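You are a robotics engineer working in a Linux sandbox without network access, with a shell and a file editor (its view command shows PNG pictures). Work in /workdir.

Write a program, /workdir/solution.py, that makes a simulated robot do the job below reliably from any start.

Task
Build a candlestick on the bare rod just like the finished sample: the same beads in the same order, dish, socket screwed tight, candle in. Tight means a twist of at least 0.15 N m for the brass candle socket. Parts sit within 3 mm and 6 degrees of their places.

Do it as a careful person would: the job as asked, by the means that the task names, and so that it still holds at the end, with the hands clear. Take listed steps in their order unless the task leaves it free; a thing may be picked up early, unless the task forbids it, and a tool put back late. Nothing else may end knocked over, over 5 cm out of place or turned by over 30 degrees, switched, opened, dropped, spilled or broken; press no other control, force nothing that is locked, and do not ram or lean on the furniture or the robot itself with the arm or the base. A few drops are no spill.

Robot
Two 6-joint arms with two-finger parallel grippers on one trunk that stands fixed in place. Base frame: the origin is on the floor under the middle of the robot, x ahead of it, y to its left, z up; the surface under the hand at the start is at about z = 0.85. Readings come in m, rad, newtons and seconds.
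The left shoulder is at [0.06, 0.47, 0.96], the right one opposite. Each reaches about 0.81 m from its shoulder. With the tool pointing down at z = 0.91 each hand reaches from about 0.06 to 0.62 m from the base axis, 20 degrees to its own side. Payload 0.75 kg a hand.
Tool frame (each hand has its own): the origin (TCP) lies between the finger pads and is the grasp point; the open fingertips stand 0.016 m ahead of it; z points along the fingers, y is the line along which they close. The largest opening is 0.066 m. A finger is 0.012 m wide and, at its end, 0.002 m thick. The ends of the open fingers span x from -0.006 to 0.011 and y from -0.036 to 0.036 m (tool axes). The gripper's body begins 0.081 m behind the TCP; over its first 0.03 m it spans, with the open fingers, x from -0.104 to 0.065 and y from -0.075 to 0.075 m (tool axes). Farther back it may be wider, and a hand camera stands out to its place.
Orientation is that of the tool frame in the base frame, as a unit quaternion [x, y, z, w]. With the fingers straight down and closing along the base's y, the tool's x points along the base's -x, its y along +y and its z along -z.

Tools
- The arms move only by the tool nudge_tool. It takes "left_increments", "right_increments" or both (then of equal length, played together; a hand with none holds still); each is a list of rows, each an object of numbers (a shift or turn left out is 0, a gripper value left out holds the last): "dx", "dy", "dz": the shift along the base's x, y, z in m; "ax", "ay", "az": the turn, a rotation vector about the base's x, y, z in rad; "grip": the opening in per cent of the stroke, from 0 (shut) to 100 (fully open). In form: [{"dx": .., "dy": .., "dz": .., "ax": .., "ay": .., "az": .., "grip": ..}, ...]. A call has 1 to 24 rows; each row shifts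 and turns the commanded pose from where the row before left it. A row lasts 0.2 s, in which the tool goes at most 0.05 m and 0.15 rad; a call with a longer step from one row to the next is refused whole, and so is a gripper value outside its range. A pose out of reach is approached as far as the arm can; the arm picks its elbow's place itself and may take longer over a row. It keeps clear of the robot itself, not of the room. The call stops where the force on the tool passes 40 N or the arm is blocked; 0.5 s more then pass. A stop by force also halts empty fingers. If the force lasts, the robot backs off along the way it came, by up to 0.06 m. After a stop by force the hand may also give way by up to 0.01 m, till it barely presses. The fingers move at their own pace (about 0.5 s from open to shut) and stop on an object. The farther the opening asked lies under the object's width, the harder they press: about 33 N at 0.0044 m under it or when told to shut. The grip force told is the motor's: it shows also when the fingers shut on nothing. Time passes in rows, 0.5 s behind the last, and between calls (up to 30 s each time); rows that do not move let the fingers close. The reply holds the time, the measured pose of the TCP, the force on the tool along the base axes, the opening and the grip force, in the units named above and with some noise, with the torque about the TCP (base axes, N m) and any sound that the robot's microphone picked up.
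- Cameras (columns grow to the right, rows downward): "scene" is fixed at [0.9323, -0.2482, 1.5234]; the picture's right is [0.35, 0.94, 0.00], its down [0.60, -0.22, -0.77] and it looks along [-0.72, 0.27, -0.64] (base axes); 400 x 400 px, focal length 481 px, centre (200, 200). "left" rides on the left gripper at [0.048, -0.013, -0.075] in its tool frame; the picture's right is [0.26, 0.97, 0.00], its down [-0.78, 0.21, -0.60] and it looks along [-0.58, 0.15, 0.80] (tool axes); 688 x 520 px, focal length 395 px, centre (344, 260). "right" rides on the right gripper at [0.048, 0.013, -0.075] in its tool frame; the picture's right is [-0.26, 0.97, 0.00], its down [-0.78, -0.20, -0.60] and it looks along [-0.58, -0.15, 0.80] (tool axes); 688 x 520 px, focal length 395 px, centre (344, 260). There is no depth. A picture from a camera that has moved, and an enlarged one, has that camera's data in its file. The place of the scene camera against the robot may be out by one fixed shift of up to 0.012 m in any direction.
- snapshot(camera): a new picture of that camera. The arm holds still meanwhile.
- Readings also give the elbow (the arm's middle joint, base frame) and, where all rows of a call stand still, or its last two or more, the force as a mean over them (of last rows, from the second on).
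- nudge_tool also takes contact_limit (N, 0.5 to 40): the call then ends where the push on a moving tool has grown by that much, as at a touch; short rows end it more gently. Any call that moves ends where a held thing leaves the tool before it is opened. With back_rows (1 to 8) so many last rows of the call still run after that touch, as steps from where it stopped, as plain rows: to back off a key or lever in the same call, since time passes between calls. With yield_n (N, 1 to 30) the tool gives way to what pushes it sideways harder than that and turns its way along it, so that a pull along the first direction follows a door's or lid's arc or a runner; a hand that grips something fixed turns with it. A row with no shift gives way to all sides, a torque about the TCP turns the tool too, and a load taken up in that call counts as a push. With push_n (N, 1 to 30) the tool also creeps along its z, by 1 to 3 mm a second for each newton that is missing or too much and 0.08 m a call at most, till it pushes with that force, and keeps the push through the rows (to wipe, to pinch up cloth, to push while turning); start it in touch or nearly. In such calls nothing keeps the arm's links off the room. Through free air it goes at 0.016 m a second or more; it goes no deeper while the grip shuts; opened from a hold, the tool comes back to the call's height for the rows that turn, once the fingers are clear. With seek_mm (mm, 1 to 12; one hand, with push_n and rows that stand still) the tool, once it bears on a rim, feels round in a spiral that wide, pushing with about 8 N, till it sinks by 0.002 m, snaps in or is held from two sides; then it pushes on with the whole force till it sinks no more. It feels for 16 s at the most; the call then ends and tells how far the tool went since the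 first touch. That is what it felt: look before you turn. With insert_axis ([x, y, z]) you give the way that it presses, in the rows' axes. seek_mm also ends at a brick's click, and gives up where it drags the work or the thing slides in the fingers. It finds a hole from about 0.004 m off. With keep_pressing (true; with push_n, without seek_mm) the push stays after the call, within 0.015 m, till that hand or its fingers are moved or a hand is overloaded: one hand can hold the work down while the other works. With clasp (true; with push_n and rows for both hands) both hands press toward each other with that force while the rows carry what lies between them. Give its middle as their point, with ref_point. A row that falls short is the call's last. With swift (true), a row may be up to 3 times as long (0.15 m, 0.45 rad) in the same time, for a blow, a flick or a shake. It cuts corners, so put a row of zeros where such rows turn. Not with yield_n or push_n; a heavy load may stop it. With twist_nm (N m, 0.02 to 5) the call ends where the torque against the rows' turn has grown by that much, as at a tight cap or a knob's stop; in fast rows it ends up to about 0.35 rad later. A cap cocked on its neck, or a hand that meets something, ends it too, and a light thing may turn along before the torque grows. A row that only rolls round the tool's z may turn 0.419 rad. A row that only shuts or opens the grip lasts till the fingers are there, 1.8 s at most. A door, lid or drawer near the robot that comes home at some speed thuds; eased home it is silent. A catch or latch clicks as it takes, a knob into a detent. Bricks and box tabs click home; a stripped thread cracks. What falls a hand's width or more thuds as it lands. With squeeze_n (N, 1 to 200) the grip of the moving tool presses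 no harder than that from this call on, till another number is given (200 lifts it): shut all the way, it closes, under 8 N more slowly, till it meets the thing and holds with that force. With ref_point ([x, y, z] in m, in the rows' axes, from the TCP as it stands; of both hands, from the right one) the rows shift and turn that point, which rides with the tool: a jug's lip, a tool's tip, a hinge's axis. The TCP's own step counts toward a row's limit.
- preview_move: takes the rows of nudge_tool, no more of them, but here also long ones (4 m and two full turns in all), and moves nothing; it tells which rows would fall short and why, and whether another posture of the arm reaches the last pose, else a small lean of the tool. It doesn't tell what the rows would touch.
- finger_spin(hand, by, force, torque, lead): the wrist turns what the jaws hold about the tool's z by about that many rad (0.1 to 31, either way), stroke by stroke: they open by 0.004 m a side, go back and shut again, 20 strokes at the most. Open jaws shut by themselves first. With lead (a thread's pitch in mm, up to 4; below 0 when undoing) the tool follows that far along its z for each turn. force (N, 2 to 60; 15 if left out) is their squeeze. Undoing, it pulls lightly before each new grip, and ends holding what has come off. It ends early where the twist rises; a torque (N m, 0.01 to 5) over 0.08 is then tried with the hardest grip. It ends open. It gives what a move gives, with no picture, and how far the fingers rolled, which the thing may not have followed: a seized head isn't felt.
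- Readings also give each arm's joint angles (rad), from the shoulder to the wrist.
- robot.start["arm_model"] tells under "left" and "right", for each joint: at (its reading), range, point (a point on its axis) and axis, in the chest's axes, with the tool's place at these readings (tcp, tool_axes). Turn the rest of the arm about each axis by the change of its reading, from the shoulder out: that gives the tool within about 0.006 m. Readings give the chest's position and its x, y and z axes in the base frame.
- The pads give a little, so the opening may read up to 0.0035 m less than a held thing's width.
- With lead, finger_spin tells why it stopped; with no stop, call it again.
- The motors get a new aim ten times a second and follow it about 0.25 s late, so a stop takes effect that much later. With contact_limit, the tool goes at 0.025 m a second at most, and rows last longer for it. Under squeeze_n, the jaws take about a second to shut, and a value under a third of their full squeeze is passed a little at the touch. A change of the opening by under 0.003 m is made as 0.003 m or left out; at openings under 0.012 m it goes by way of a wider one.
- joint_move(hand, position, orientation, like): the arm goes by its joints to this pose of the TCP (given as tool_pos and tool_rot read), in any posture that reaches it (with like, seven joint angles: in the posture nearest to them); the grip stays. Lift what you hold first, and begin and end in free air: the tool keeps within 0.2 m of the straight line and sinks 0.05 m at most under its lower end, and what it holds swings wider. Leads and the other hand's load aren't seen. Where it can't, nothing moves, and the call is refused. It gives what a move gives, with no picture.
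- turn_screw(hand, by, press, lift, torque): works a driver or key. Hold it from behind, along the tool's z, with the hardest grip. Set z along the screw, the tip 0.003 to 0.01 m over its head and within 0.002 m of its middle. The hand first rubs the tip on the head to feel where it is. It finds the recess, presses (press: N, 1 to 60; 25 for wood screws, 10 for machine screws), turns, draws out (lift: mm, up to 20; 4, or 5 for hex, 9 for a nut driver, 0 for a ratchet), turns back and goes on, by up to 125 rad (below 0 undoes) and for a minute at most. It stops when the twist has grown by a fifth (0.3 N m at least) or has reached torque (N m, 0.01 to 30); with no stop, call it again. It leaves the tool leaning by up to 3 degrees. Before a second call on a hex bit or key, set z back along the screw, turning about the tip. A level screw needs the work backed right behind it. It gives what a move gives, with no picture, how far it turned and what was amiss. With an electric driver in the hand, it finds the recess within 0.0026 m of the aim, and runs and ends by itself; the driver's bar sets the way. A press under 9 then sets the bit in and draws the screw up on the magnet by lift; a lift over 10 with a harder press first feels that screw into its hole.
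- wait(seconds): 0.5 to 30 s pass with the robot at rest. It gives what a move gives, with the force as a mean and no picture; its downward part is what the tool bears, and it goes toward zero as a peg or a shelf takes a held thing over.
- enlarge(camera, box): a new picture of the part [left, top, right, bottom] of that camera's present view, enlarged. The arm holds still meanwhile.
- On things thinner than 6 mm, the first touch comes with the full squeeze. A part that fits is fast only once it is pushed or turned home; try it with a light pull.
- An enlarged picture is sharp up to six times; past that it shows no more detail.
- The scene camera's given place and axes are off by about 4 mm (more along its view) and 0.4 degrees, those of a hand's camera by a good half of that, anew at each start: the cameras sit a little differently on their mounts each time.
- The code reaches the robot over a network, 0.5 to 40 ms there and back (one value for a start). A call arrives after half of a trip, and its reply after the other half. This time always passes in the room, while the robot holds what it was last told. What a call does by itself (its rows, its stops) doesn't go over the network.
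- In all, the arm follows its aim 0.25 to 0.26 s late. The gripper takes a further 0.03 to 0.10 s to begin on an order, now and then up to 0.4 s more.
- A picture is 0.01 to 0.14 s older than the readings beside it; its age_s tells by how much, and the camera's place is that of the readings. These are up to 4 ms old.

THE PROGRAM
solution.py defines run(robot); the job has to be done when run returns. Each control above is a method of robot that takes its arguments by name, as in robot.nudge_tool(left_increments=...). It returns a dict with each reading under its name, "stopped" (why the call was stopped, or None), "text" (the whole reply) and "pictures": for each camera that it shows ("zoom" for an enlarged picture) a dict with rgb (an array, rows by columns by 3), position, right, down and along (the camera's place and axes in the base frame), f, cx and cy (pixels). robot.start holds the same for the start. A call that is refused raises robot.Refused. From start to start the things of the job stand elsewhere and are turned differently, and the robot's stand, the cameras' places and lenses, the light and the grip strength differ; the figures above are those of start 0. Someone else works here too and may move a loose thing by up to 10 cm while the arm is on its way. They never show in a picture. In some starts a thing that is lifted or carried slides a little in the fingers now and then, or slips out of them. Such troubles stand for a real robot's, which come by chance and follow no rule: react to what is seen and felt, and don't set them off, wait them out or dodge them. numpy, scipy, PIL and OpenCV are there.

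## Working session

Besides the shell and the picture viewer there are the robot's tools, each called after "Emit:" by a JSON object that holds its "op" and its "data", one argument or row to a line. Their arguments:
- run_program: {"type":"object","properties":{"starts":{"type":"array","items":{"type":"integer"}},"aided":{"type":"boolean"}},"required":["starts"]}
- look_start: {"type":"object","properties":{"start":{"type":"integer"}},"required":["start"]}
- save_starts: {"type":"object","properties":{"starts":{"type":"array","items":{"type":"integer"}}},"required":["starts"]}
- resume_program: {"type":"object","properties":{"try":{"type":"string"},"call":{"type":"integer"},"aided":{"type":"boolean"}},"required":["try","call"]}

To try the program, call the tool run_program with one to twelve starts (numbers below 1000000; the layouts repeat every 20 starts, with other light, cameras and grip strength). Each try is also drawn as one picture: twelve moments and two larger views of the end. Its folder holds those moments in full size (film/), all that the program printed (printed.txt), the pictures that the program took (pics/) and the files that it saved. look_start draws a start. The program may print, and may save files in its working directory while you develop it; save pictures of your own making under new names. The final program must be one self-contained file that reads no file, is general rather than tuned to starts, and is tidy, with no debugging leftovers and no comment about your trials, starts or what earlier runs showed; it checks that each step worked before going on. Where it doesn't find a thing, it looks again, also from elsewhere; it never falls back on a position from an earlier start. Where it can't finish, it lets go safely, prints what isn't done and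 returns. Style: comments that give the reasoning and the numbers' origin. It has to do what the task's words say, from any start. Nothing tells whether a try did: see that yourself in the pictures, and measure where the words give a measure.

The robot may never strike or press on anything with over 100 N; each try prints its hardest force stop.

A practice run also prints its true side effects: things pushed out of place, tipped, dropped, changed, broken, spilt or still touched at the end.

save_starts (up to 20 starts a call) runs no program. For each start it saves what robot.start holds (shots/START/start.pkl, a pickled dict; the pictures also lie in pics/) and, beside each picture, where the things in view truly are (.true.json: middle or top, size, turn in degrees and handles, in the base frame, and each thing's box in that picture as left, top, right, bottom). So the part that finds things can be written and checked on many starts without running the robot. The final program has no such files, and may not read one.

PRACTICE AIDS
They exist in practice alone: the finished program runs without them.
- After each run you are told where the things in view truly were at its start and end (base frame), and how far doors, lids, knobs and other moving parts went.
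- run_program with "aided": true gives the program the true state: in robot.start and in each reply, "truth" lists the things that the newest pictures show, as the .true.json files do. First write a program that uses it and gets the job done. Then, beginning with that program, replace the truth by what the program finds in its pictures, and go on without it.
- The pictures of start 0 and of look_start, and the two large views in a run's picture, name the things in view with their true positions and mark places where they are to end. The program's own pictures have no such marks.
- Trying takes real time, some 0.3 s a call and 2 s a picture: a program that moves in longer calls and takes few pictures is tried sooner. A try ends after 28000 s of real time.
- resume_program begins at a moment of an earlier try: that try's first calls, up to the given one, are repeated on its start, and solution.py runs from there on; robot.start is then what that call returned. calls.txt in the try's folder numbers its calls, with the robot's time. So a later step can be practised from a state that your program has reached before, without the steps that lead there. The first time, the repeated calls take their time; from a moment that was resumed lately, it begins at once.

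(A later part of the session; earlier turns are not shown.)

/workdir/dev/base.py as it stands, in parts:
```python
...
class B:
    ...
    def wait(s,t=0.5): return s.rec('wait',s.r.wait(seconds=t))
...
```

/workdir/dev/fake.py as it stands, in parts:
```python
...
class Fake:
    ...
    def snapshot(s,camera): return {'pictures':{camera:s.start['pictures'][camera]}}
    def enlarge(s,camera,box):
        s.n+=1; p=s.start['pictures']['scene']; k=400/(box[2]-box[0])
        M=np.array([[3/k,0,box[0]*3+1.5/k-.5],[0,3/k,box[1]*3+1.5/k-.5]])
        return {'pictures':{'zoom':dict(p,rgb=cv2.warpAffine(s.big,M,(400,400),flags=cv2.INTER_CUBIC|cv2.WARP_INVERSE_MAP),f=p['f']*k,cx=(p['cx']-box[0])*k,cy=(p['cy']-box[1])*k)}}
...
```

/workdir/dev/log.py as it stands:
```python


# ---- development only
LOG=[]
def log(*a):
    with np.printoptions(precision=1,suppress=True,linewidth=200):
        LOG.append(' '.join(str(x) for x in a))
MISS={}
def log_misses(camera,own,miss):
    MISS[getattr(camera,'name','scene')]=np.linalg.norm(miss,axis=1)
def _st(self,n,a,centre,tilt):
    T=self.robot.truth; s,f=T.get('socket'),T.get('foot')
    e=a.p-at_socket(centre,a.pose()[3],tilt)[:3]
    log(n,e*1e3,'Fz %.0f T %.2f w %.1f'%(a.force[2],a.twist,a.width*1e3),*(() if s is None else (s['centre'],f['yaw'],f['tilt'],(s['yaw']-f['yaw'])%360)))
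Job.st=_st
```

View /tmp/m.png

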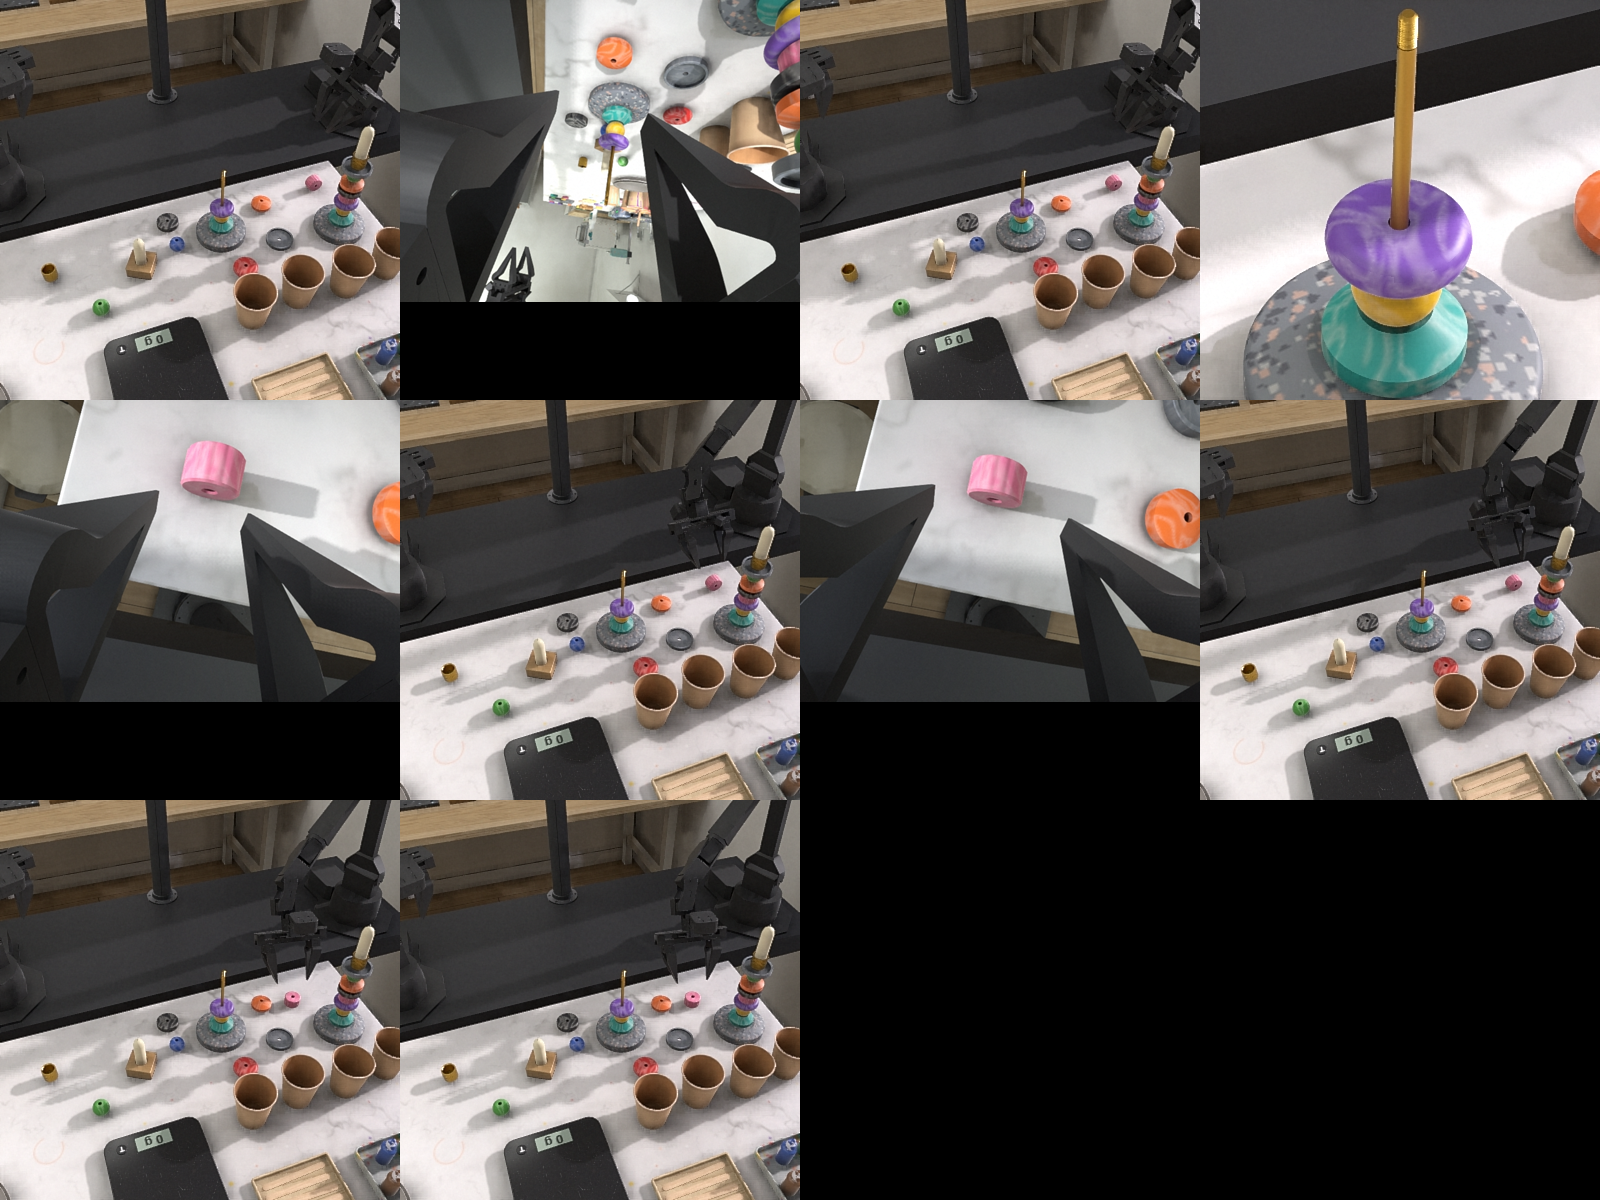

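```bash
cd /workdir && cat > solution.py <<'P'
import numpy as np
def run(robot):
    s = robot.start
    print(s.get("text"))
    r = robot.wait(seconds=1.0)
    print(r["text"])
    robot.snapshot(camera="left")
    robot.enlarge(camera="scene", box=[230,110,390,270])
P
```

```text
(no output)
```

Emit:
{"op": "resume_program", "data": {
  "try": "047_start12319",
  "call": 241,
  "aided": true
}}

```text
start 12319: the program ran to its end; ended at 317 s after 3 calls; force stops 0; side effects: bead pink is still touched; picture: runs/049_start12319/film.png
truly, at the start (base frame, m): candlestick foot middle [0.348, -0.032, 0.939], turned -92.0 degrees; teal cone bead middle [0.276, -0.201, 0.86], turned 87.0 degrees; yellow ball bead middle [0.258, -0.059, 0.863], turned 117.0 degrees; purple ring bead middle [0.455, -0.107, 0.857], turned -76.0 degrees; pink drum bead middle [0.285, 0.213, 0.861], turned 118.0 degrees; black disc bead middle [0.288, -0.13, 0.856], turned -90.0 degrees; orange spindle bead middle [0.308, 0.079, 0.86], turned 11.0 degrees; green ball bead middle [0.449, -0.302, 0.863], turned 57.0 degrees; grey drip dish middle [0.407, 0.075, 0.855], turned -83.0 degrees; cream candle middle [0.38, -0.21, 0.896], turned -120.0 degrees; brass candle socket middle [0.345, -0.381, 0.865], turned -85.0 degrees; finished sample candlestick middle [0.415, 0.209, 0.98], turned -69.0 degrees; blue ball bead middle [0.356, -0.13, 0.863], turned -90.0 degrees; candle block middle [0.38, -0.21, 0.862], turned -120.0 degrees; red ring bead middle [0.452, -0.02, 0.857], turned -90.0 degrees; clean paper cup middle [0.54, 0.045, 0.892], turned -125.0 degrees
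truly, at the end (base frame, m): candlestick foot middle [0.348, -0.032, 0.939], turned -92.0 degrees; teal cone bead middle [0.348, -0.032, 0.884], turned 34.0 degrees; yellow ball bead middle [0.348, -0.032, 0.907], turned 108.0 degrees; purple ring bead middle [0.348, -0.032, 0.927], turned -63.0 degrees; pink drum bead middle [0.32, 0.148, 0.86], turned -126.0 degrees; black disc bead middle [0.288, -0.13, 0.856], turned -90.0 degrees; orange spindle bead middle [0.308, 0.079, 0.86], turned 11.0 degrees; green ball bead middle [0.449, -0.302, 0.863], turned 57.0 degrees; grey drip dish middle [0.407, 0.075, 0.855], turned -83.0 degrees; cream candle middle [0.38, -0.21, 0.896], turned -120.0 degrees; brass candle socket middle [0.345, -0.381, 0.865], turned -85.0 degrees; finished sample candlestick middle [0.415, 0.209, 0.98], turned -69.0 degrees; red ring bead middle [0.452, -0.02, 0.857], turned -90.0 degrees; clean paper cup middle [0.55, 0.14, 0.892], turned -40.0 degrees; clean paper cup middle [0.54, 0.235, 0.892], turned -95.0 degrees; clean paper cup middle [0.54, 0.045, 0.892], turned -125.0 degrees
truly, parts that move: scale tare button slides from 0 (shut) to 2 (open) mm: -0 at the start, -0 to -0 on the way, -0 at the end
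clock: 315.7
left_tool_pos: [0.3269, 0.155, 0.8737]
left_tool_rot: [0.037, 0.952, -0.027, 0.302]
left_ft_force: [-4.8, 1.7, 13.4]
left_wrist_torque: [-0.02, 0.02, 0.04]
left_gripper_width: 0.033
left_grasp_force: 13.9
left_joint angles: [1.101, 0.201, 0.0, 2.124, -0.911, 0.651, 1.723]
left_elbow: [0.1131, 0.3649, 1.242]
right_tool_pos: [0.2254, -0.3816, 1.1422]
right_tool_rot: [-0.212, 0.977, -0.002, -0.001]
right_ft_force: [0.6, 0.3, -0.3]
right_wrist_torque: [-0.01, -0.02, 0.03]
right_gripper_width: 0.066
right_grasp_force: 0.1
right_joint angles: [0.492, -0.518, 0.0, 1.778, -0.002, 1.887, 0.063]
right_elbow: [-0.0249, -0.5159, 1.25]
left joints allow a turn about the tool's z of: [4.712, -1.222]
chest position: [-0.0003, -0.0001, 0.9601]
chest axes: [[1.0, 0.0, 0.0002], [0.0, 1.0, 0.0001], [-0.0002, -0.0001, 1.0]]
clock: 317.2
left_tool_pos: [0.327, 0.155, 0.8735]
left_tool_rot: [0.038, 0.952, -0.027, 0.302]
left_ft_force: [-4.4, 1.0, 13.4]
left_mean force: [-4.38, 1.45, 14.22]
left_wrist_torque: [-0.05, 0.04, 0.02]
left_gripper_width: 0.033
left_grasp_force: 14.0
left_joint angles: [1.101, 0.202, 0.0, 2.124, -0.911, 0.651, 1.723]
left_elbow: [0.1141, 0.364, 1.2419]
right_tool_pos: [0.2254, -0.3816, 1.1422]
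right_tool_rot: [-0.212, 0.977, -0.002, -0.001]
right_ft_force: [0.6, -0.5, 0.2]
right_mean force: [-0.25, 0.01, -0.19]
right_wrist_torque: [-0.01, -0.01, -0.01]
right_gripper_width: 0.066
right_grasp_force: 0.2
right_joint angles: [0.492, -0.518, 0.0, 1.778, -0.002, 1.887, 0.063]
right_elbow: [-0.0249, -0.5159, 1.25]
chest position: [-0.0003, -0.0001, 0.9601]
chest axes: [[1.0, 0.0, 0.0002], [0.0, 1.0, 0.0001], [-0.0002, -0.0001, 1.0]]
```

Emit:
{"op": "resume_program", "data": {
  "try": "047_start12319",
  "call": 242,
  "aided": true
}}

```text
start 12319: the program ran to its end; ended at 318 s after 3 calls; force stops 1, the hardest at 40 N; side effects: none; picture: runs/050_start12319/film.png
truly, at the start (base frame, m): candlestick foot middle [0.348, -0.032, 0.939], turned -92.0 degrees; teal cone bead middle [0.276, -0.201, 0.86], turned 87.0 degrees; yellow ball bead middle [0.258, -0.059, 0.863], turned 117.0 degrees; purple ring bead middle [0.455, -0.107, 0.857], turned -76.0 degrees; pink drum bead middle [0.285, 0.213, 0.861], turned 118.0 degrees; black disc bead middle [0.288, -0.13, 0.856], turned -90.0 degrees; orange spindle bead middle [0.308, 0.079, 0.86], turned 11.0 degrees; green ball bead middle [0.449, -0.302, 0.863], turned 57.0 degrees; grey drip dish middle [0.407, 0.075, 0.855], turned -83.0 degrees; cream candle middle [0.38, -0.21, 0.896], turned -120.0 degrees; brass candle socket middle [0.345, -0.381, 0.865], turned -85.0 degrees; finished sample candlestick middle [0.415, 0.209, 0.98], turned -69.0 degrees; blue ball bead middle [0.356, -0.13, 0.863], turned -90.0 degrees; candle block middle [0.38, -0.21, 0.862], turned -120.0 degrees; red ring bead middle [0.452, -0.02, 0.857], turned -90.0 degrees; clean paper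 cup middle [0.54, 0.045, 0.892], turned -125.0 degrees
truly, at the end (base frame, m): candlestick foot middle [0.348, -0.032, 0.939], turned -92.0 degrees; teal cone bead middle [0.348, -0.032, 0.884], turned 34.0 degrees; yellow ball bead middle [0.348, -0.032, 0.907], turned 108.0 degrees; purple ring bead middle [0.348, -0.032, 0.927], turned -63.0 degrees; pink drum bead middle [0.319, 0.148, 0.86], turned -126.0 degrees; black disc bead middle [0.288, -0.13, 0.856], turned -90.0 degrees; orange spindle bead middle [0.308, 0.079, 0.86], turned 11.0 degrees; green ball bead middle [0.449, -0.302, 0.863], turned 57.0 degrees; grey drip dish middle [0.407, 0.075, 0.855], turned -83.0 degrees; cream candle middle [0.38, -0.21, 0.896], turned -120.0 degrees; brass candle socket middle [0.345, -0.381, 0.865], turned -85.0 degrees; finished sample candlestick middle [0.415, 0.209, 0.98], turned -69.0 degrees; red ring bead middle [0.452, -0.02, 0.857], turned -90.0 degrees; clean paper cup middle [0.55, 0.14, 0.892], turned -40.0 degrees; clean paper cup middle [0.54, 0.235, 0.892], turned -95.0 degrees; clean paper cup middle [0.54, 0.045, 0.892], turned -125.0 degrees
clock: 316.5
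left_tool_pos: [0.3276, 0.157, 0.8696]
left_tool_rot: [0.036, 0.953, -0.022, 0.301]
left_ft_force: [-0.1, -0.9, -0.6]
left_mean force: [-4.37, 2.58, 13.69]
left_wrist_torque: [0.08, 0.03, 0.06]
left_gripper_width: 0.054
left_grasp_force: 0.0
left_joint angles: [1.098, 0.211, 0.0, 2.126, -0.913, 0.653, 1.728]
left_elbow: [0.1149, 0.362, 1.2411]
right_tool_pos: [0.2255, -0.3817, 1.1421]
right_tool_rot: [-0.212, 0.977, -0.002, -0.001]
right_ft_force: [0.0, -0.5, 0.6]
right_mean force: [0.33, 0.21, 0.44]
right_wrist_torque: [0.02, 0.03, -0.02]
right_gripper_width: 0.066
right_grasp_force: 0.2
right_joint angles: [0.492, -0.518, 0.0, 1.778, -0.002, 1.887, 0.063]
right_elbow: [-0.025, -0.5161, 1.2499]
left joints allow a turn about the tool's z of: [4.712, -1.222]
chest position: [-0.0001, 0.0, 0.9601]
chest axes: [[1.0, 0.0, 0.0], [0.0, 1.0, 0.0], [0.0, 0.0, 1.0]]
stops so far: 1, the hardest at 40 N
stopped in row 1 (left hand): the force on the tool passed its limit at 40 N (the readings are from after the stop); the commanded pose is now the measured one
clock: 318.0
left_tool_pos: [0.3276, 0.157, 0.8698]
left_tool_rot: [0.037, 0.953, -0.021, 0.301]
left_ft_force: [-0.5, 0.3, 1.1]
left_mean force: [0.08, 0.63, 0.45]
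left_wrist_torque: [0.05, 0.03, 0.07]
left_gripper_width: 0.051
left_grasp_force: 0.0
left_joint angles: [1.1, 0.211, 0.0, 2.124, -0.909, 0.654, 1.721]
left_elbow: [0.1149, 0.362, 1.2411]
right_tool_pos: [0.2255, -0.3816, 1.1421]
right_tool_rot: [-0.212, 0.977, -0.002, -0.001]
right_ft_force: [-1.2, -0.1, -0.9]
right_mean force: [0.0, -0.04, -0.07]
right_wrist_torque: [-0.04, 0.0, 0.03]
right_gripper_width: 0.066
right_grasp_force: 0.1
right_joint angles: [0.492, -0.518, 0.0, 1.778, -0.002, 1.887, 0.063]
right_elbow: [-0.025, -0.5161, 1.2499]
chest position: [-0.0001, 0.0, 0.9601]
chest axes: [[1.0, 0.0, 0.0], [0.0, 1.0, 0.0], [0.0, 0.0, 1.0]]
stops so far: 1, the hardest at 40 N
```

```bash
cd /workdir && cat dev/k32.py; echo ------; cat dev/e16.py; echo -----; ls dev | tr '\n' ' '; cat dev/mk.sh; sed -n 120,281p src/p2_vision.py
```

```text
exec(open('/workdir/dev/ck9008.py').read())
arm=job.arms[0]; out=[]
room.things.pop('dish')
for n in ('405_left','413_left','377_zoom','378_zoom','379_zoom','380_zoom','376_scene'):
    p=pic(n)
    v=arm.view_of(p) if 'left' in n else m.View(p,room.scene,room.scene.read)
    C=np.array([.522,.142,.854])
    room.hide_known(v,'dish',C)
    img=(np.clip(v.rgb,0,1)*255).astype(np.uint8)[...,::-1].copy()
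    if not v.shows(C): print(n,'not shown'); continue
    for axis in (m.UP,m.DOWN):
        for fit in m.search(v,'dish',m.near(C,0.05),1,axis):
            ins,outs,_=np.ravel(m.match(v,'dish',fit.centre[None],fit.axis))
            print(n,axis[2],fit.centre*1e3,'merit %.2f sup %.2f seen %.2f in %.2f out %.2f'%(fit.merit,fit.support,fit.seen,ins,outs),m.shows_hollow(v,fit.centre))
            pts,_,_=m.model_edges(v,m.SHAPES['dish'],fit.centre,fit.axis,True)
            for u in v.project(pts): cv2.circle(img,tuple(u.round().astype(int)),1,(0,255,0) if axis is m.UP else (0,0,255),-1)
    img[v.free<.5]//=2
    u=v.project(C).astype(int); r=int(v.f*.05/v.depth(C))
    like=cv2.cvtColor((v.like('dish')*255).astype(np.uint8),cv2.COLOR_GRAY2BGR)
    out.append(np.vstack([cv2.resize(cv2.getRectSubPix(i,(2*r,2*r),tuple(map(float,u))),(400,400)) for i in (img,like)]))
cv2.imwrite('/tmp/m.png',np.hstack(out))
------
_run=run
def run(robot):
    import traceback,time
    robot=Rec(robot); t0=time.time()
    try: _run(robot)
    except Exception: log(traceback.format_exc()); print('EXC')
    finally:
        log('real %.0f s cpu %.0f'%(time.time()-t0,time.process_time()))
        robot.save(); open('log.txt','w').write('\n'.join(LOG))
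-----
a1.py a2.py a3.py a4.py a5.py a6.py a7.py ang.py base.py c1.py c10.py c2.py c3.py c4.py c5.py c6.py c7.py c8.py c9.py cal008.pkl calls.py ck.py ck9008.py col.py collect.py d1.py d2.py d3.py d4.py d5.py drift.py dv.py e1.py e10.py e11.py e12.py e13.py e14.py e15.py e16.py e17.py e18.py e19.py e2.py e20.py e21.py e3.py e4.py e5.py e6.py e7.py e8.py e9.py ed.py ent.py f1.py f2.py f3.py f4.py f5.py f6.py fake.py final.sh fits.pkl fits_022.pkl g1.py j1.py j2.py j3.py j4.py j5.py j6.py j7.py jumps.py k1.py k10.py k11.py k12.py k13.py k14.py k15.py k16.py k2.py k20.py k21.py k22.py k23.py k24.py k25.py k26.py k27.py k28.py k29.py k3.py k30.py k31.py k32.py k33.py k4.py k5.py k6.py k7.py k8.py k9.py kin.py l1.py last.py layouts.pkl layouts.py loads.py log.py lst.py lst.txt m.png m10.png m17.png m3.png m5.png mk.sh mont.py obs008.pkl p1.py p2.py plansim.py rec.py replay.py res.sh s1.py s2.py s3.py sc0.png sc1.png shadow.py show.sh slips.py sum.sh t1.py t2.py #!/bin/bash
cd /workdir; cat src/p*.py dev/log.py dev/rec.py "$@" > solution.py; python3 -m py_compile solution.py
        elif face * eye @ axis > 0.15:  # seen from under 9 degrees, a circle is too flat to be told
            parts.append((points, normals, HOLE if hole else CREASE))
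    return (np.vstack([p[0] for p in parts]), np.vstack([p[1] for p in parts]),
            np.concatenate([np.full(len(p[0]), p[2]) for p in parts]))


def find_edges(view, kind, pixels, normals, sorts, reach):
    """For each model point: the offset to the best edge along its normal, and its merit."""
    step = max(0.7, reach / 16)
    n = int(np.ceil(reach / step)) + 5
    t = np.arange(-n, n + 1) * step
    line = pixels[:, None] + t[:, None] * normals[:, None]
    side = normals[:, None, ::-1] * [1.2, -1.2] * step
    tone = (pick(view.tone, line - side) + pick(view.tone, line) + pick(view.tone, line + side)) / 3
    slope = np.gradient(tone, axis=1)
    rise = np.linalg.norm(slope, axis=2) / (0.25 + np.minimum(tone[..., 0], 0.6))
    colour, free = pick(view.like(kind), line), pick(view.free, line)
    k = np.arange(5, 2 * n - 4)
    inside = (colour[:, k - 3] + colour[:, k - 4] + colour[:, k - 5]) / 3
    outside = (colour[:, k + 3] + colour[:, k + 4] + colour[:, k + 5]) / 3
    brighter = slope[:, k, 0] > 0
    anyhow = 0.5 if kind == "dish" else 0.15        # lit from the table, the dish's wall loses its faint colour
    outline = (anyhow + (1 - anyhow) * inside) * (np.where(brighter, 1, 0.3) if kind in GREY else 1 - 0.75 * outside)
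    if kind == "socket":                # at a glancing angle brass mirrors whatever is near
        outline = np.maximum(outline, 0.7)
    hole = brighter * within(tone[:, k - 3, 0], -1, 0.3, 0.25)
    suits = np.select([sorts[:, None] == OUTLINE, sorts[:, None] == HOLE], [outline, hole], 0.6)
    peak = (rise[:, k] >= rise[:, k - 1]) & (rise[:, k] > rise[:, k + 1])
    clear = np.minimum(free[:, k - 3], free[:, k + 3]) > 0.99
    merit = rise[:, k] ** 2 / (rise[:, k] ** 2 + 0.03 ** 2) * rise[:, k] ** 0.25 * 1.5 * suits * peak * clear
    best = np.argmax(merit * np.exp(-1.5 * (t[k] / reach) ** 2), axis=1)
    rows = np.arange(len(best))
    a, b, c = (rise[rows, k[best] + d] for d in (-1, 0, 1))
    offset = t[k[best]] + step * np.clip(0.5 * (a - c) / np.minimum(a - 2 * b + c, -1e-9), -0.5, 0.5)
    return offset, np.minimum(merit[rows, best], 1), clear[:, len(k) // 2]


def edge_slopes(view, points, normals, pivot):
    """How far each edge moves along its normal (px) as the body shifts and turns."""
    local = (points - view.t) @ view.R
    pull = np.c_[normals, -np.sum(normals * local[:, :2], 1) / local[:, 2]] * view.f / local[:, 2:]
    pull = pull @ view.R.T
    return np.c_[pull, np.cross(points - pivot, pull)]


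class Fit:
    """A thing's pose as fitted in one view, and how well the picture bears it out."""

    def __init__(self, centre, axis, doubt, support, seen, hole):
        self.centre, self.axis = centre, axis
        self.doubt = doubt                  # the covariance of its shift and turn, 6 x 6
        self.support = support              # share of the visible outline that has its edge
        self.seen = seen                    # share of the outline that isn't hidden
        self.hole = hole                    # share of the hole's rim that has its edge (1 if hidden)


def fit_edges(view, kind, edges_at, centre, axis, spread, reach):
    """Moves a model till its edges lie on the picture's, in ever narrower searches.

    `spread` is how far the first guess may be off (3 shifts, 3 turns), `reach` the first
    search's width in pixels.
    """
    prior = np.diag(1 / np.asarray(spread, float) ** 2)
    so_far = np.zeros(6)
    reaches = [r for r in reach * 0.6 ** np.arange(12) if r > 3.5]
    for reach in reaches[:1] + reaches + [3.5, 3, 3]:
        points, normals, sorts = edges_at(centre, axis, reach)
        offset, merit, seen = find_edges(view, kind, view.project(points), normals, sorts, reach)
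        slopes = edge_slopes(view, points, normals, centre)
        change = np.zeros(6)
        for width in np.array([1, 0.5, 0.3, 0.22, 0.22]) * reach:
            # Neighbouring points err together, so each counts as good to 2 px at best.
            weight = merit / (1 + ((offset - slopes @ change) / width) ** 2) ** 2 / max(2, reach / 3) ** 2
            information = slopes.T @ (slopes * weight[:, None])
            change = np.linalg.solve(information + prior, slopes.T @ (weight * offset) - prior @ so_far)
        so_far += change
        centre, axis = centre + change[:3], turn(change[3:]) @ axis
    hit = (np.abs(offset - slopes @ change) < 1.6) & (merit > 0.04)
    outline, hole = seen & (sorts == OUTLINE), seen & (sorts == HOLE)
    # What the edges can't tell: the model's size is good to 0.7 %, its shape to 0.1 mm and 5 mrad.
    doubt = np.linalg.inv(information + prior) + np.diag([1e-4 ** 2] * 3 + [0.005 ** 2] * 3)
    doubt[:3, :3] += 0.007 ** 2 * np.outer(centre - view.t, centre - view.t)
    return Fit(centre, axis, doubt, np.sum(hit & outline) / max(outline.sum(), 8),
               outline.sum() / np.sum(sorts == OUTLINE), 1 - np.sum(~hit & hole) / max(hole.sum(), 8))


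def fit_part(view, kind, centre, axis=UP, shift=0.01, lean=0.002, reach=0.006, rings=True):
    """Fits a part near a guessed pose; `shift`, `lean` and `reach` tell how far off that may be."""
    shape = SHAPES[kind]
    scale = view.f / max(view.depth(centre), 0.03)

    def edges_at(c, a, width):
        return model_edges(view, shape, c, a, inner=rings and (width < 0.004 * scale or width < 4))

    spread = np.r_[np.broadcast_to(shift, 3), np.broadcast_to(lean, 3)]
    return fit_edges(view, kind, edges_at, centre, axis, spread, reach * scale)


def match(view, kind, centres, axis=UP, blur=2):
    """How a part suits at each place: its colour inside the outline and just outside, and the
    share of the outline that lies on a contrast within `blur` pixels."""
    shape = SHAPES[kind]
    rays = unit(centres - view.t)
    e = unit(np.cross(rays, axis + [1e-6, 0, 0]))
    a = np.linspace(0, 2 * np.pi, 24, endpoint=False)[:, None]
    ways = np.cos(a) * e[:, None] + np.sin(a) * np.cross(rays, e)[:, None]
    along = ways @ axis
    sideways = ways - along[..., None] * axis
    # The body's farthest point in each of these directions lies on its outline. On a straight
    # side that is an end of it, so the side's middle is taken where it is nearly as far.
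    extent = np.linalg.norm(sideways, axis=2)[..., None] * shape.profile[:, 0] + along[..., None] * shape.profile[:, 1]
    farthest = extent > extent.max(axis=2, keepdims=True) - 0.0001
    r, z = (farthest @ shape.profile / farthest.sum(axis=2, keepdims=True)).transpose(2, 0, 1)
    edge = r[..., None] * unit(sideways) + z[..., None] * axis

    def mean(values, u):
        """Over the points that aren't hidden; more than half hidden counts against it."""
        free = pick(view.free, u)
        return (values * free).sum(axis=1) / np.maximum(free.sum(axis=1), 0.5 * free.shape[1])

    inner, outer, rim = (view.project(centres[:, None] + offsets)
                         for offsets in (np.hstack([0.8 * edge, 0.45 * edge]), edge + 0.005 * ways, edge))
    tone, step = cv2.blur(view.tone, (blur | 1, blur | 1)), 0.8 * blur * unit(outer - rim)
    rise = pick(tone, rim + step) - pick(tone, rim - step)
    size = np.sum(rise ** 2, axis=2) * (rise[..., 0] > 0 if kind in GREY else 1)
    like = view.like(kind)
    return mean(pick(like, inner), inner), mean(pick(like, outer), outer), mean(size / (size + 0.01), rim)


def candidates(view, kind, allowed, count=3, axis=UP):
    """The places on the table that look most like this part, with their scores."""
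    shape = SHAPES[kind]
    stride = int(np.clip(view.f / (view.t[2] - TABLE) * 0.0012, 1, 6))
    coloured = cv2.blur(view.like(kind) * view.free, (4 * stride + 1,) * 2) + (kind == "foot")
    rows, columns = np.nonzero(coloured[::stride, ::stride] > 0.15)
    rays = np.c_[(np.c_[columns, rows] * stride - view.centre) / view.f, np.ones(len(rows))] @ view.R.T
    rays = rays[rays[:, 2] < -0.1]
    centres = view.t + rays * ((shape.rest(axis) - view.t[2]) / rays[:, 2:])
    centres = centres[allowed(centres)]
    centres = centres[::len(centres) // 20000 + 1]
    if not len(centres):
        return []
    inside, outside, contrast = match(view, kind, centres, axis, max(2, stride))
    # A grey thing's shadow has its colour, so there the outline has to tell.
    colour = np.minimum(1, 2 * inside) if kind in GREY else np.clip(inside - 0.7 * outside, 0, 1)
    return peaks(centres, colour * contrast ** (2 if kind in GREY else 0.5), 1.5 * shape.radius, 0.1, count)


def peaks(places, scores, apart, least, count):
    """The best places that lie some way apart, with their scores."""
    found, scores = [], scores.copy()
    while len(found) < count and scores.max() > least:
        best = np.argmax(scores)
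        found.append((places[best], float(scores[best])))
        scores[np.linalg.norm(places - places[best], axis=1) < apart] = 0
    return found


def fuse(values, doubts):
    """The mean of some measurements, each weighted by the inverse of its covariance."""
    weights = np.linalg.inv(doubts)
    return np.linalg.solve(weights.sum(axis=0), np.einsum("nij,nj->i", weights, values))
```

```bash
cd /workdir && OMP_NUM_THREADS=1 timeout 300 python3 dev/k32.py; cat dev/ck9008.py; for f in e17 e18 e19 e20 e21; do echo "--- $f"; cat dev/$f.py; done; cat dev/k33.py
```

```text
405_left 1.0 [522.2 141.7 854.1] merit 0.94 sup 0.94 seen 1.00 in 0.87 out 0.12 True
405_left -1.0 [522.5 142.2 854.1] merit 0.70 sup 0.94 seen 1.00 in 0.88 out 0.12 True
413_left 1.0 [528.  148.  854.1] merit 0.37 sup 0.37 seen 1.00 in 0.89 out 0.11 True
413_left -1.0 [528.3 148.4 854.1] merit 0.27 sup 0.36 seen 1.00 in 0.89 out 0.11 True
377_zoom not shown
378_zoom 1.0 [520.6 142.2 854.1] merit 0.92 sup 0.92 seen 0.87 in 0.92 out 0.00 True
378_zoom -1.0 [520.3 142.5 854.1] merit 0.68 sup 0.91 seen 0.87 in 0.92 out 0.00 True
379_zoom not shown
380_zoom not shown
376_scene 1.0 [520.6 139.6 854.1] merit 0.99 sup 0.99 seen 0.66 in 0.96 out 0.00 True
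376_scene -1.0 [520.5 139.7 854.1] merit 0.73 sup 0.97 seen 0.66 in 0.96 out 0.00 True
exec(open('/workdir/dev/replay.py').read().split("if __name__")[0])
import subprocess
src=''.join(open(f).read()+'\n' for f in sorted(glob.glob('/workdir/src/p*.py'))+['/workdir/dev/log.py','/workdir/dev/rec.py'])
m=types.ModuleType('sol'); sys.modules['sol']=m; exec(compile(src,'src','exec'),m.__dict__)
class R:
    start=None; Refused=Exception; truth={}; n=0
job=m.restore(R(),'/workdir/ckpt_9008.pkl'); room=job.room
def pic(n,run='047_start9008'):
    p=json.load(open('/workdir/runs/%s/pics/%s.json'%(run,n))); p={k:np.array(v) if isinstance(v,list) else v for k,v in p.items()}
    p['rgb']=cv2.imread('/workdir/runs/%s/pics/%s.png'%(run,n))[...,::-1].copy(); return p
--- e17
def _screw(self):
    room, shape = self.room, SHAPES["socket"]
    arm = self.screwing_posture(self.arms)[0]
    self.steady(self.other(arm)); st=room.steadier
    _, tilt, (first, last) = self.screwing_posture([arm])
    log("screw", arm.name, "tilt %.2f" % tilt, "%.1f %.1f" % (first, last))
    centre, retreat = room.seat("socket"), {"away": 0.04} if tilt > 0.4 else {"back": 0.04}
    self.go(arm, moved(at_socket(centre, arm.heading(centre), tilt), **retreat))
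    arm.grip(jaw_width(shape))
    centre = self.see_socket(arm, centre)
    self.reach_to(arm, at_socket(centre, arm.heading(centre), tilt), 0.002)
    gauge = Gauge()
    self.go_round(arm, centre, tilt, first)
    self.turn_socket(arm, centre, first - last, gauge, 0)
    C=[centre]
    def take(swing,squeeze,up=0,away=0):
        self.go_round(arm, C[0], tilt, swing)
        c=C[0]=self.see_socket(arm, C[0])
        arm.settle(*place_and_axes(moved(at_socket(c, arm.heading(c) + swing, tilt),up=up,away=away)), near=0.001, height=0.0015)
        arm.grip(0, squeeze_n=squeeze); arm.rest()
        return c
    def rel():
        T=self.robot.truth; return (T['socket']['yaw']-T['foot']['yaw'])%360
    def gf(): return self.robot.log[-1][arm.name+'_grasp_force']
    take(first,200); W=22 if gf()>26 else 200; log('full grip',gf()); arm.grip(jaw_width(shape))
    for i in range(30):
        c=take(first,W); plan=self.stroke(arm,c,first-last); at=0; gauge.readings=[]; o=[]
        while at<len(plan)-1 and not gauge.bears():
            to=min(at+3,len(plan)-1); arm.follow(plan[at+1:to+1]-plan[at],.003); at=to; gauge.readings.append((at,arm.twist)); o.append((arm.twist*100,arm.force[2]))
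        log('  run',np.array(o).T.round().astype(int).tolist()); self.st('  end',arm,c,tilt)
        arm.grip(jaw_width(shape))
        if gauge.bears() and room.socket_level<SOCKET_HOME+.0012: break
        gauge.idle+=gauge.readings
    log('idle',np.mean([r for _,r in gauge.idle]),np.std([r for _,r in gauge.idle]))
    def steps(name,squeeze,n,size,swing=first-.2,rows=1,**k):
        c=take(swing,squeeze,**k); R=about(2,-size*np.arange(n*rows+1)/rows); plan=np.unwrap(arm.read_joints(c+R@(arm.p-c),R@arm.R),axis=0); o=[]; r0=rel(); g=gf(); w=arm.width
        for i in range(n):
            arm.follow(plan[i*rows+1:(i+1)*rows+1]-plan[i*rows],.001); t=arm.twist; o.append((t*100,arm.force[2],(r0-rel()+180)%360-180,(arm.width-w)*1e4))
        arm.rest(2); log('T',name,'grip %.0f from %d'%(g,r0),np.array(o).T.round().astype(int).tolist(),'after rest %.2f'%arm.twist); self.st('      ',arm,c,tilt)
        arm.grip(jaw_width(shape))
    def probe(nm,squeeze,per=.1):
        c=take(first-.2,squeeze); R=about(2,-per*np.arange(int(.6/per)+1)); plan=np.unwrap(arm.read_joints(c+R@(arm.p-c),R@arm.R),axis=0); r0=rel(); y0=arm.pose()[3]
        old=arm.send; arm.send=lambda rows,**k: old(rows,twist_nm=nm)
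        try: arm.follow(plan[1:]-plan[0],.001); res='no stop'
        except Setback as e: res=str(e)
        arm.send=old
        log('P',nm,'per',per,'from %d to %d'%(r0,rel()),'turned %.2f'%(y0-arm.pose()[3]),'T %.2f'%arm.twist,res,self.robot.log[-1][st.name+'_ft_force'])
        arm.grip(jaw_width(shape))
        if self.robot.log[-1][st.name+'_ft_force'][2]<10:
            st.note(self.robot.log[-1]); st.push=0; st.command=st.read; st.press(FOOT_PRESS); log('   again',st.force)
    try:
        for i in range(3): steps('plain',W,4,.15)
        for nm in(.15,.17,.19,.21,.24): probe(nm,W)
        steps('deep',W,4,.15,up=-.004); steps('shallow',W,4,.15,up=.007); steps('slow',W,4,.1,rows=8); steps('tiny',W,12,.02); steps('mid',W,4,.15,swing=0)
        steps('plain',W,4,.15)
        steps('full tiny',200,14,.012)
        steps('undo tiny',200,10,-.012,swing=0)
        for nm in(.17,.21,.25,.3): probe(nm,200)
    except Setback as e: log('EXP SETBACK',e)
    arm.straight(*place_and_axes(moved(arm.pose(), **retreat)), step=0.01)
    self.back_off(st); room.socket_level = SOCKET_HOME
Job.screw=_screw
--- e18
_mount=Job.mount; DROPPED=set()
def _m(self,arm):
    kind=arm.load.kind
    if kind in DROPPED or kind=='teal': return _mount(self,arm)
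    DROPPED.add(kind); rng=np.random.default_rng(int(self.room.foot.centre[0]*1e4)+len(DROPPED))
    grip=arm.grip_tilt(); turn_by=rng.uniform(.7,1.) if kind in('yellow','green') else 1.1 if kind in('pink','orange') else .5
    opts=[(*self.at_table(arm,pl,grip),pl) for pl in self.free_places(kind,True)]
    opts=[o for o in opts if o[0]>-np.inf and min(clearance(arm,moved(o[1]+[0,0,.025,0,-turn_by*k],back=b),hand_points(OPEN),self.room.obstacles())[0] for b in(0,.05) for k in(.5,1))>.015 and reach_margin(arm,o[1]+[0,0,.025,0,-turn_by])[0]>.005]
    if not opts: log('no place to drop'); return _mount(self,arm)
    _,pose,pl=opts[rng.integers(len(opts))]
    pose=moved(pose,up=.04); self.go(arm,pose)
    pose[4]-=turn_by; pose[2]-=.02
    arm.straight(*place_and_axes(pose)); arm.grip(OPEN); arm.rest(3)
    arm.look(); log('DROP',kind,self.robot.truth[kind]['centre'],self.robot.truth[kind]['tilt'])
    raise Setback('dropped')
Job.mount=_m
_sd=Job.set_down
def _s(self,arm,place,pose):
    _sd(self,arm,place,pose); arm.look(); log('DROP set down',place.kind,place.centre*1e3,self.robot.truth[place.kind]['centre'],self.robot.truth[place.kind]['tilt'])
Job.set_down=_s
Job.screw=lambda self: None
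Job.read_order=lambda self,foot: ['teal','yellow','pink','green']
_put=Job.put_on
def _p(self,kind):
    if kind=='dish': return
    return _put(self,kind)
_p.__name__='put_on'; Job.put_on=_p
--- e19
# Forces relays with the rare grasps.
def _build(self):
    self.persist(self.clear_view); self.persist(self.survey)
    for arm in self.arms[::-1]: self.persist(self.learn_errors, arm)
    self.persist(self.survey)
    takes=Job.takes; global TURNS; full=TURNS
    tests=[('dish',0.6,1,0),('dish',0.15,-1,0),('dish',0.8,-1,0),('dish',-0.3,1,0),('dish',0.3,1,2),('dish',-0.15,0,0),('orange',-0.3,0,0),('green',0.3,0,2.2),('teal',0.45,0,2.2),('yellow',0,0,0),('socket',-0.3,0,0),('candle',0,0,0)]
    for kind,grip,side,sw in tests:
        def forced(s,thing,relay=False):
            global TURNS
            if relay: TURNS=full[np.abs(full)>=sw]
            r=[t for t in takes(s,thing,relay) if not relay or (t.grip==grip and t.shape.side==side)]
            TURNS=full; return r
        Job.takes=forced
        log('TEST',kind,grip,side,sw,self.robot.n)
        try:
            if kind not in self.room.things: self.locate(kind,True)
            self.relay(kind,functools.cache(lambda arm,grip,_:self.at_rod(arm,kind,grip)[0]))
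            t=self.robot.truth.get(kind); log('RESULT',self.room.things[kind].centre*1e3,t and (t['centre'],t['tilt']))
        except Setback as e:
            log('RESULT setback',e); self.clear_hands(); self.room.missed=[]
            if self.holder(): self.persist(self.put_away,self.holder())
    self.to_do=[]
Job.build=_build
--- e20
# Turns parts upside down on purpose, then has the program find and right them.
def _truth(self,kind):
    t=self.robot.truth.get(kind); return t and (np.array(t['centre'])*1e3,t['tilt'])
def _take(self,thing,grips):
    takes=[Take(*self.at_table(thing,arm,g,thing.shape),arm,g,thing.shape) for arm in self.arms for g in grips]
    take=best_of(takes,lambda *w:0)
    if not take: raise Setback('dev: no take')
    self.pick_up(thing,take); return take.arm,take.grip
def _release(self,arm,kind,tilt,z):
    rng=np.random.default_rng(self.robot.n); pl=self.free_places(kind,1.5)[::6]; best=[]
    for p in pl:
        yaws=arm.heading(p.centre)+TURNS; poses=np.c_[np.tile(np.r_[p.centre[:2],TABLE+z],(len(yaws),1)),yaws,0*yaws+tilt]
        m,pose=self.best_pose(arm,[poses,moved(poses,back=.05),moved(poses,up=.04)],hand_points(OPEN),self.room.obstacles(),.01)
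        best.append((m+.3*rng.random(),pose))
    m,pose=max(best,key=lambda b:b[0])
    if m==-np.inf: raise Setback('dev: no room')
    self.go(arm,moved(pose,up=.04)); self.reach_to(arm,pose,.002)
    self.room.things[kind]=Thing(kind,np.r_[pose[:2],TABLE+.01]); self.let_go(arm,back=.05); arm.look()
def _flip(self,kind):
    arm,grip=_take(self,self.room.things[kind],(-.6,-.65))
    if kind!='socket': return _release(self,arm,kind,grip+(2.0 if kind=='dish' else 1.95),.062)
    _release(self,arm,kind,grip+1.57,.025); self.locate(kind,True)
    arm,grip=_take(self,self.room.things[kind],(-2.25,-2.2))
    pl=[Thing(kind,p.centre+.0055*UP,DOWN) for p in self.free_places(kind)]
    m,pose,p=max([(*self.at_table(p,arm,grip+2*np.pi,p.shape),p) for p in pl],key=lambda o:o[0])
    if m==-np.inf: raise Setback('dev: no room')
    self.set_down(arm,p,pose); arm.look()
def _build(self):
    self.persist(self.clear_view); self.persist(self.survey)
    for arm in self.arms[::-1]: self.persist(self.learn_errors, arm)
    self.persist(self.survey)
    for kind in ("socket","teal","dish"):
        try:
            _flip(self,kind); log('RESULT flipped',kind,_truth(self,kind),self.robot.n)
            self.room.things.pop(kind,None); self.locate(kind,True)
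            for i in range(3):
                t=self.room.things[kind]; log('RESULT found',kind,t.centre*1e3,t.axis*100,_truth(self,kind),self.robot.n)
                if _truth(self,kind)[1]<170: break
                if FORCE: t.axis=DOWN
                try:
                    if t.axis is DOWN: self.turn_over(t)
                    else: a=self.fetch(kind); log('RESULT FETCHED WRONGLY'); self.put_away(a); break
                except Setback as e:
                    log('RESULT setback',e); self.clear_hands()
                    if self.holder(): self.persist(self.put_away,self.holder())
                    if kind not in self.room.things: self.locate(kind,True)
        except Setback as e:
            log('RESULT setback',e); self.clear_hands(); self.room.missed=[]
            if self.holder(): self.persist(self.put_away,self.holder())
    self.to_do=[]
Job.build=_build; FORCE=False
--- e21
# Lets parts fall on purpose, then has the program find and take them again.
def _truth(self,kind):
    t=self.robot.truth.get(kind); return t and (np.array(t['centre'])*1e3,t['tilt'])
def _get(self,kind):
    room=self.room; room.check()
    if self.holder():
        self.failures+=1
        if self.failures%3==0: self.put_away(self.holder())
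    if not self.holder() and not room.knows(kind): self.locate(kind,True)
    arm=self.holder() or self.fetch(kind)
    merit,pose=self.at_rod(arm,kind,arm.grip_tilt())
    if merit==-np.inf or arm.load.shape.side:
        self.put_away(arm); raise Setback("it can't be put on with this grip")
    fit=self.see_load(arm)[1]; t=_truth(self,kind)
    log('RESULT holds',kind,'tilt true',t[1],'thought %.0f'%np.degrees(angle(fit.axis,UP)))
    return arm,pose
def _build(self):
    self.persist(self.clear_view); self.persist(self.survey)
    for arm in self.arms[::-1]: self.persist(self.learn_errors, arm)
    self.persist(self.survey)
    rng=np.random.default_rng(int(abs(self.room.foot.centre[0])*1e7))
    for kind in KINDS:
        if not self.room.knows(kind): self.persist(self.locate,kind,True)
    for kind in KINDS:
        try:
            for i in range(DROPS+1):
                t0=self.robot.clock
                arm,pose=self.persist(_get.__get__(self),kind,tries=12)
                log('RESULT got',kind,i,'%.0f s'%(self.robot.clock-t0),self.robot.n)
                if i==DROPS: self.persist(self.put_away,arm); self.persist(self.locate,kind,True); break
                try:
                    u=rng.random()
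                    if u<.3: self.go(arm,pose+np.r_[rng.normal(size=2)*.012,0,0,0])
                    else: self.go(arm,moved(arm.pose(),up=rng.uniform(.001,.06 if SHAPES[kind] is BALL else .14)))
                    arm.grip(OPEN); log('RESULT dropped',kind,'from',arm.p*1e3)
                except Setback as e: log('RESULT dev setback',e); arm.grip(OPEN)
                arm.load=None; arm.rest(2); self.clear_hands()
                if self.room.shows_seated(self.room.overview(),kind): self.room.built.append(kind); log('RESULT on rod'); break
                log('RESULT lies',kind,_truth(self,kind))
        except GiveUp as e:
            log('RESULT GAVE UP',kind,e,_truth(self,kind),self.robot.n); self.clear_hands()
            if self.holder(): self.persist(self.put_away,self.holder())
    self.to_do=[]
Job.build=_build; KINDS=('candle','green','socket','pink','yellow','teal','dish','orange'); DROPS=2
exec(open('/workdir/dev/ck9008.py').read())
arm=job.arms[0]; out=[]
room.things.pop('dish')
for n in ('405_left','413_left','378_zoom'):
    p=pic(n)
    v=arm.view_of(p) if 'left' in n else m.View(p,room.scene,room.scene.read)
    C=np.array([.5225,.142,.8541]) if 'left' in n else np.array([.5203,.1424,.8541])
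    room.hide_known(v,'dish',C)
    for axis in (m.UP,m.DOWN):
      for lean in (0.004,0.02):
        fit=m.fit_part(v,'dish',C,axis,(0.02,0.02,0.0015),lean,0.003)
        print(n,axis[2],lean,fit.centre*1e3,fit.axis*1e3,'sup %.2f'%fit.support)
        if lean==0.004:
            pts,nor,so=m.model_edges(v,m.SHAPES['dish'],fit.centre,fit.axis,True)
            off,mer,seen=m.find_edges(v,'dish',v.project(pts),nor,so,5)
            print('   outl',off[so==0][::4],'\n   mer',(mer[so==0][::4]*10).round().astype(int))
            if axis is m.UP: print('   hole',off[110:134:3],'\n   inner',off[134:182:2],'\n   crease',off[182:])
```

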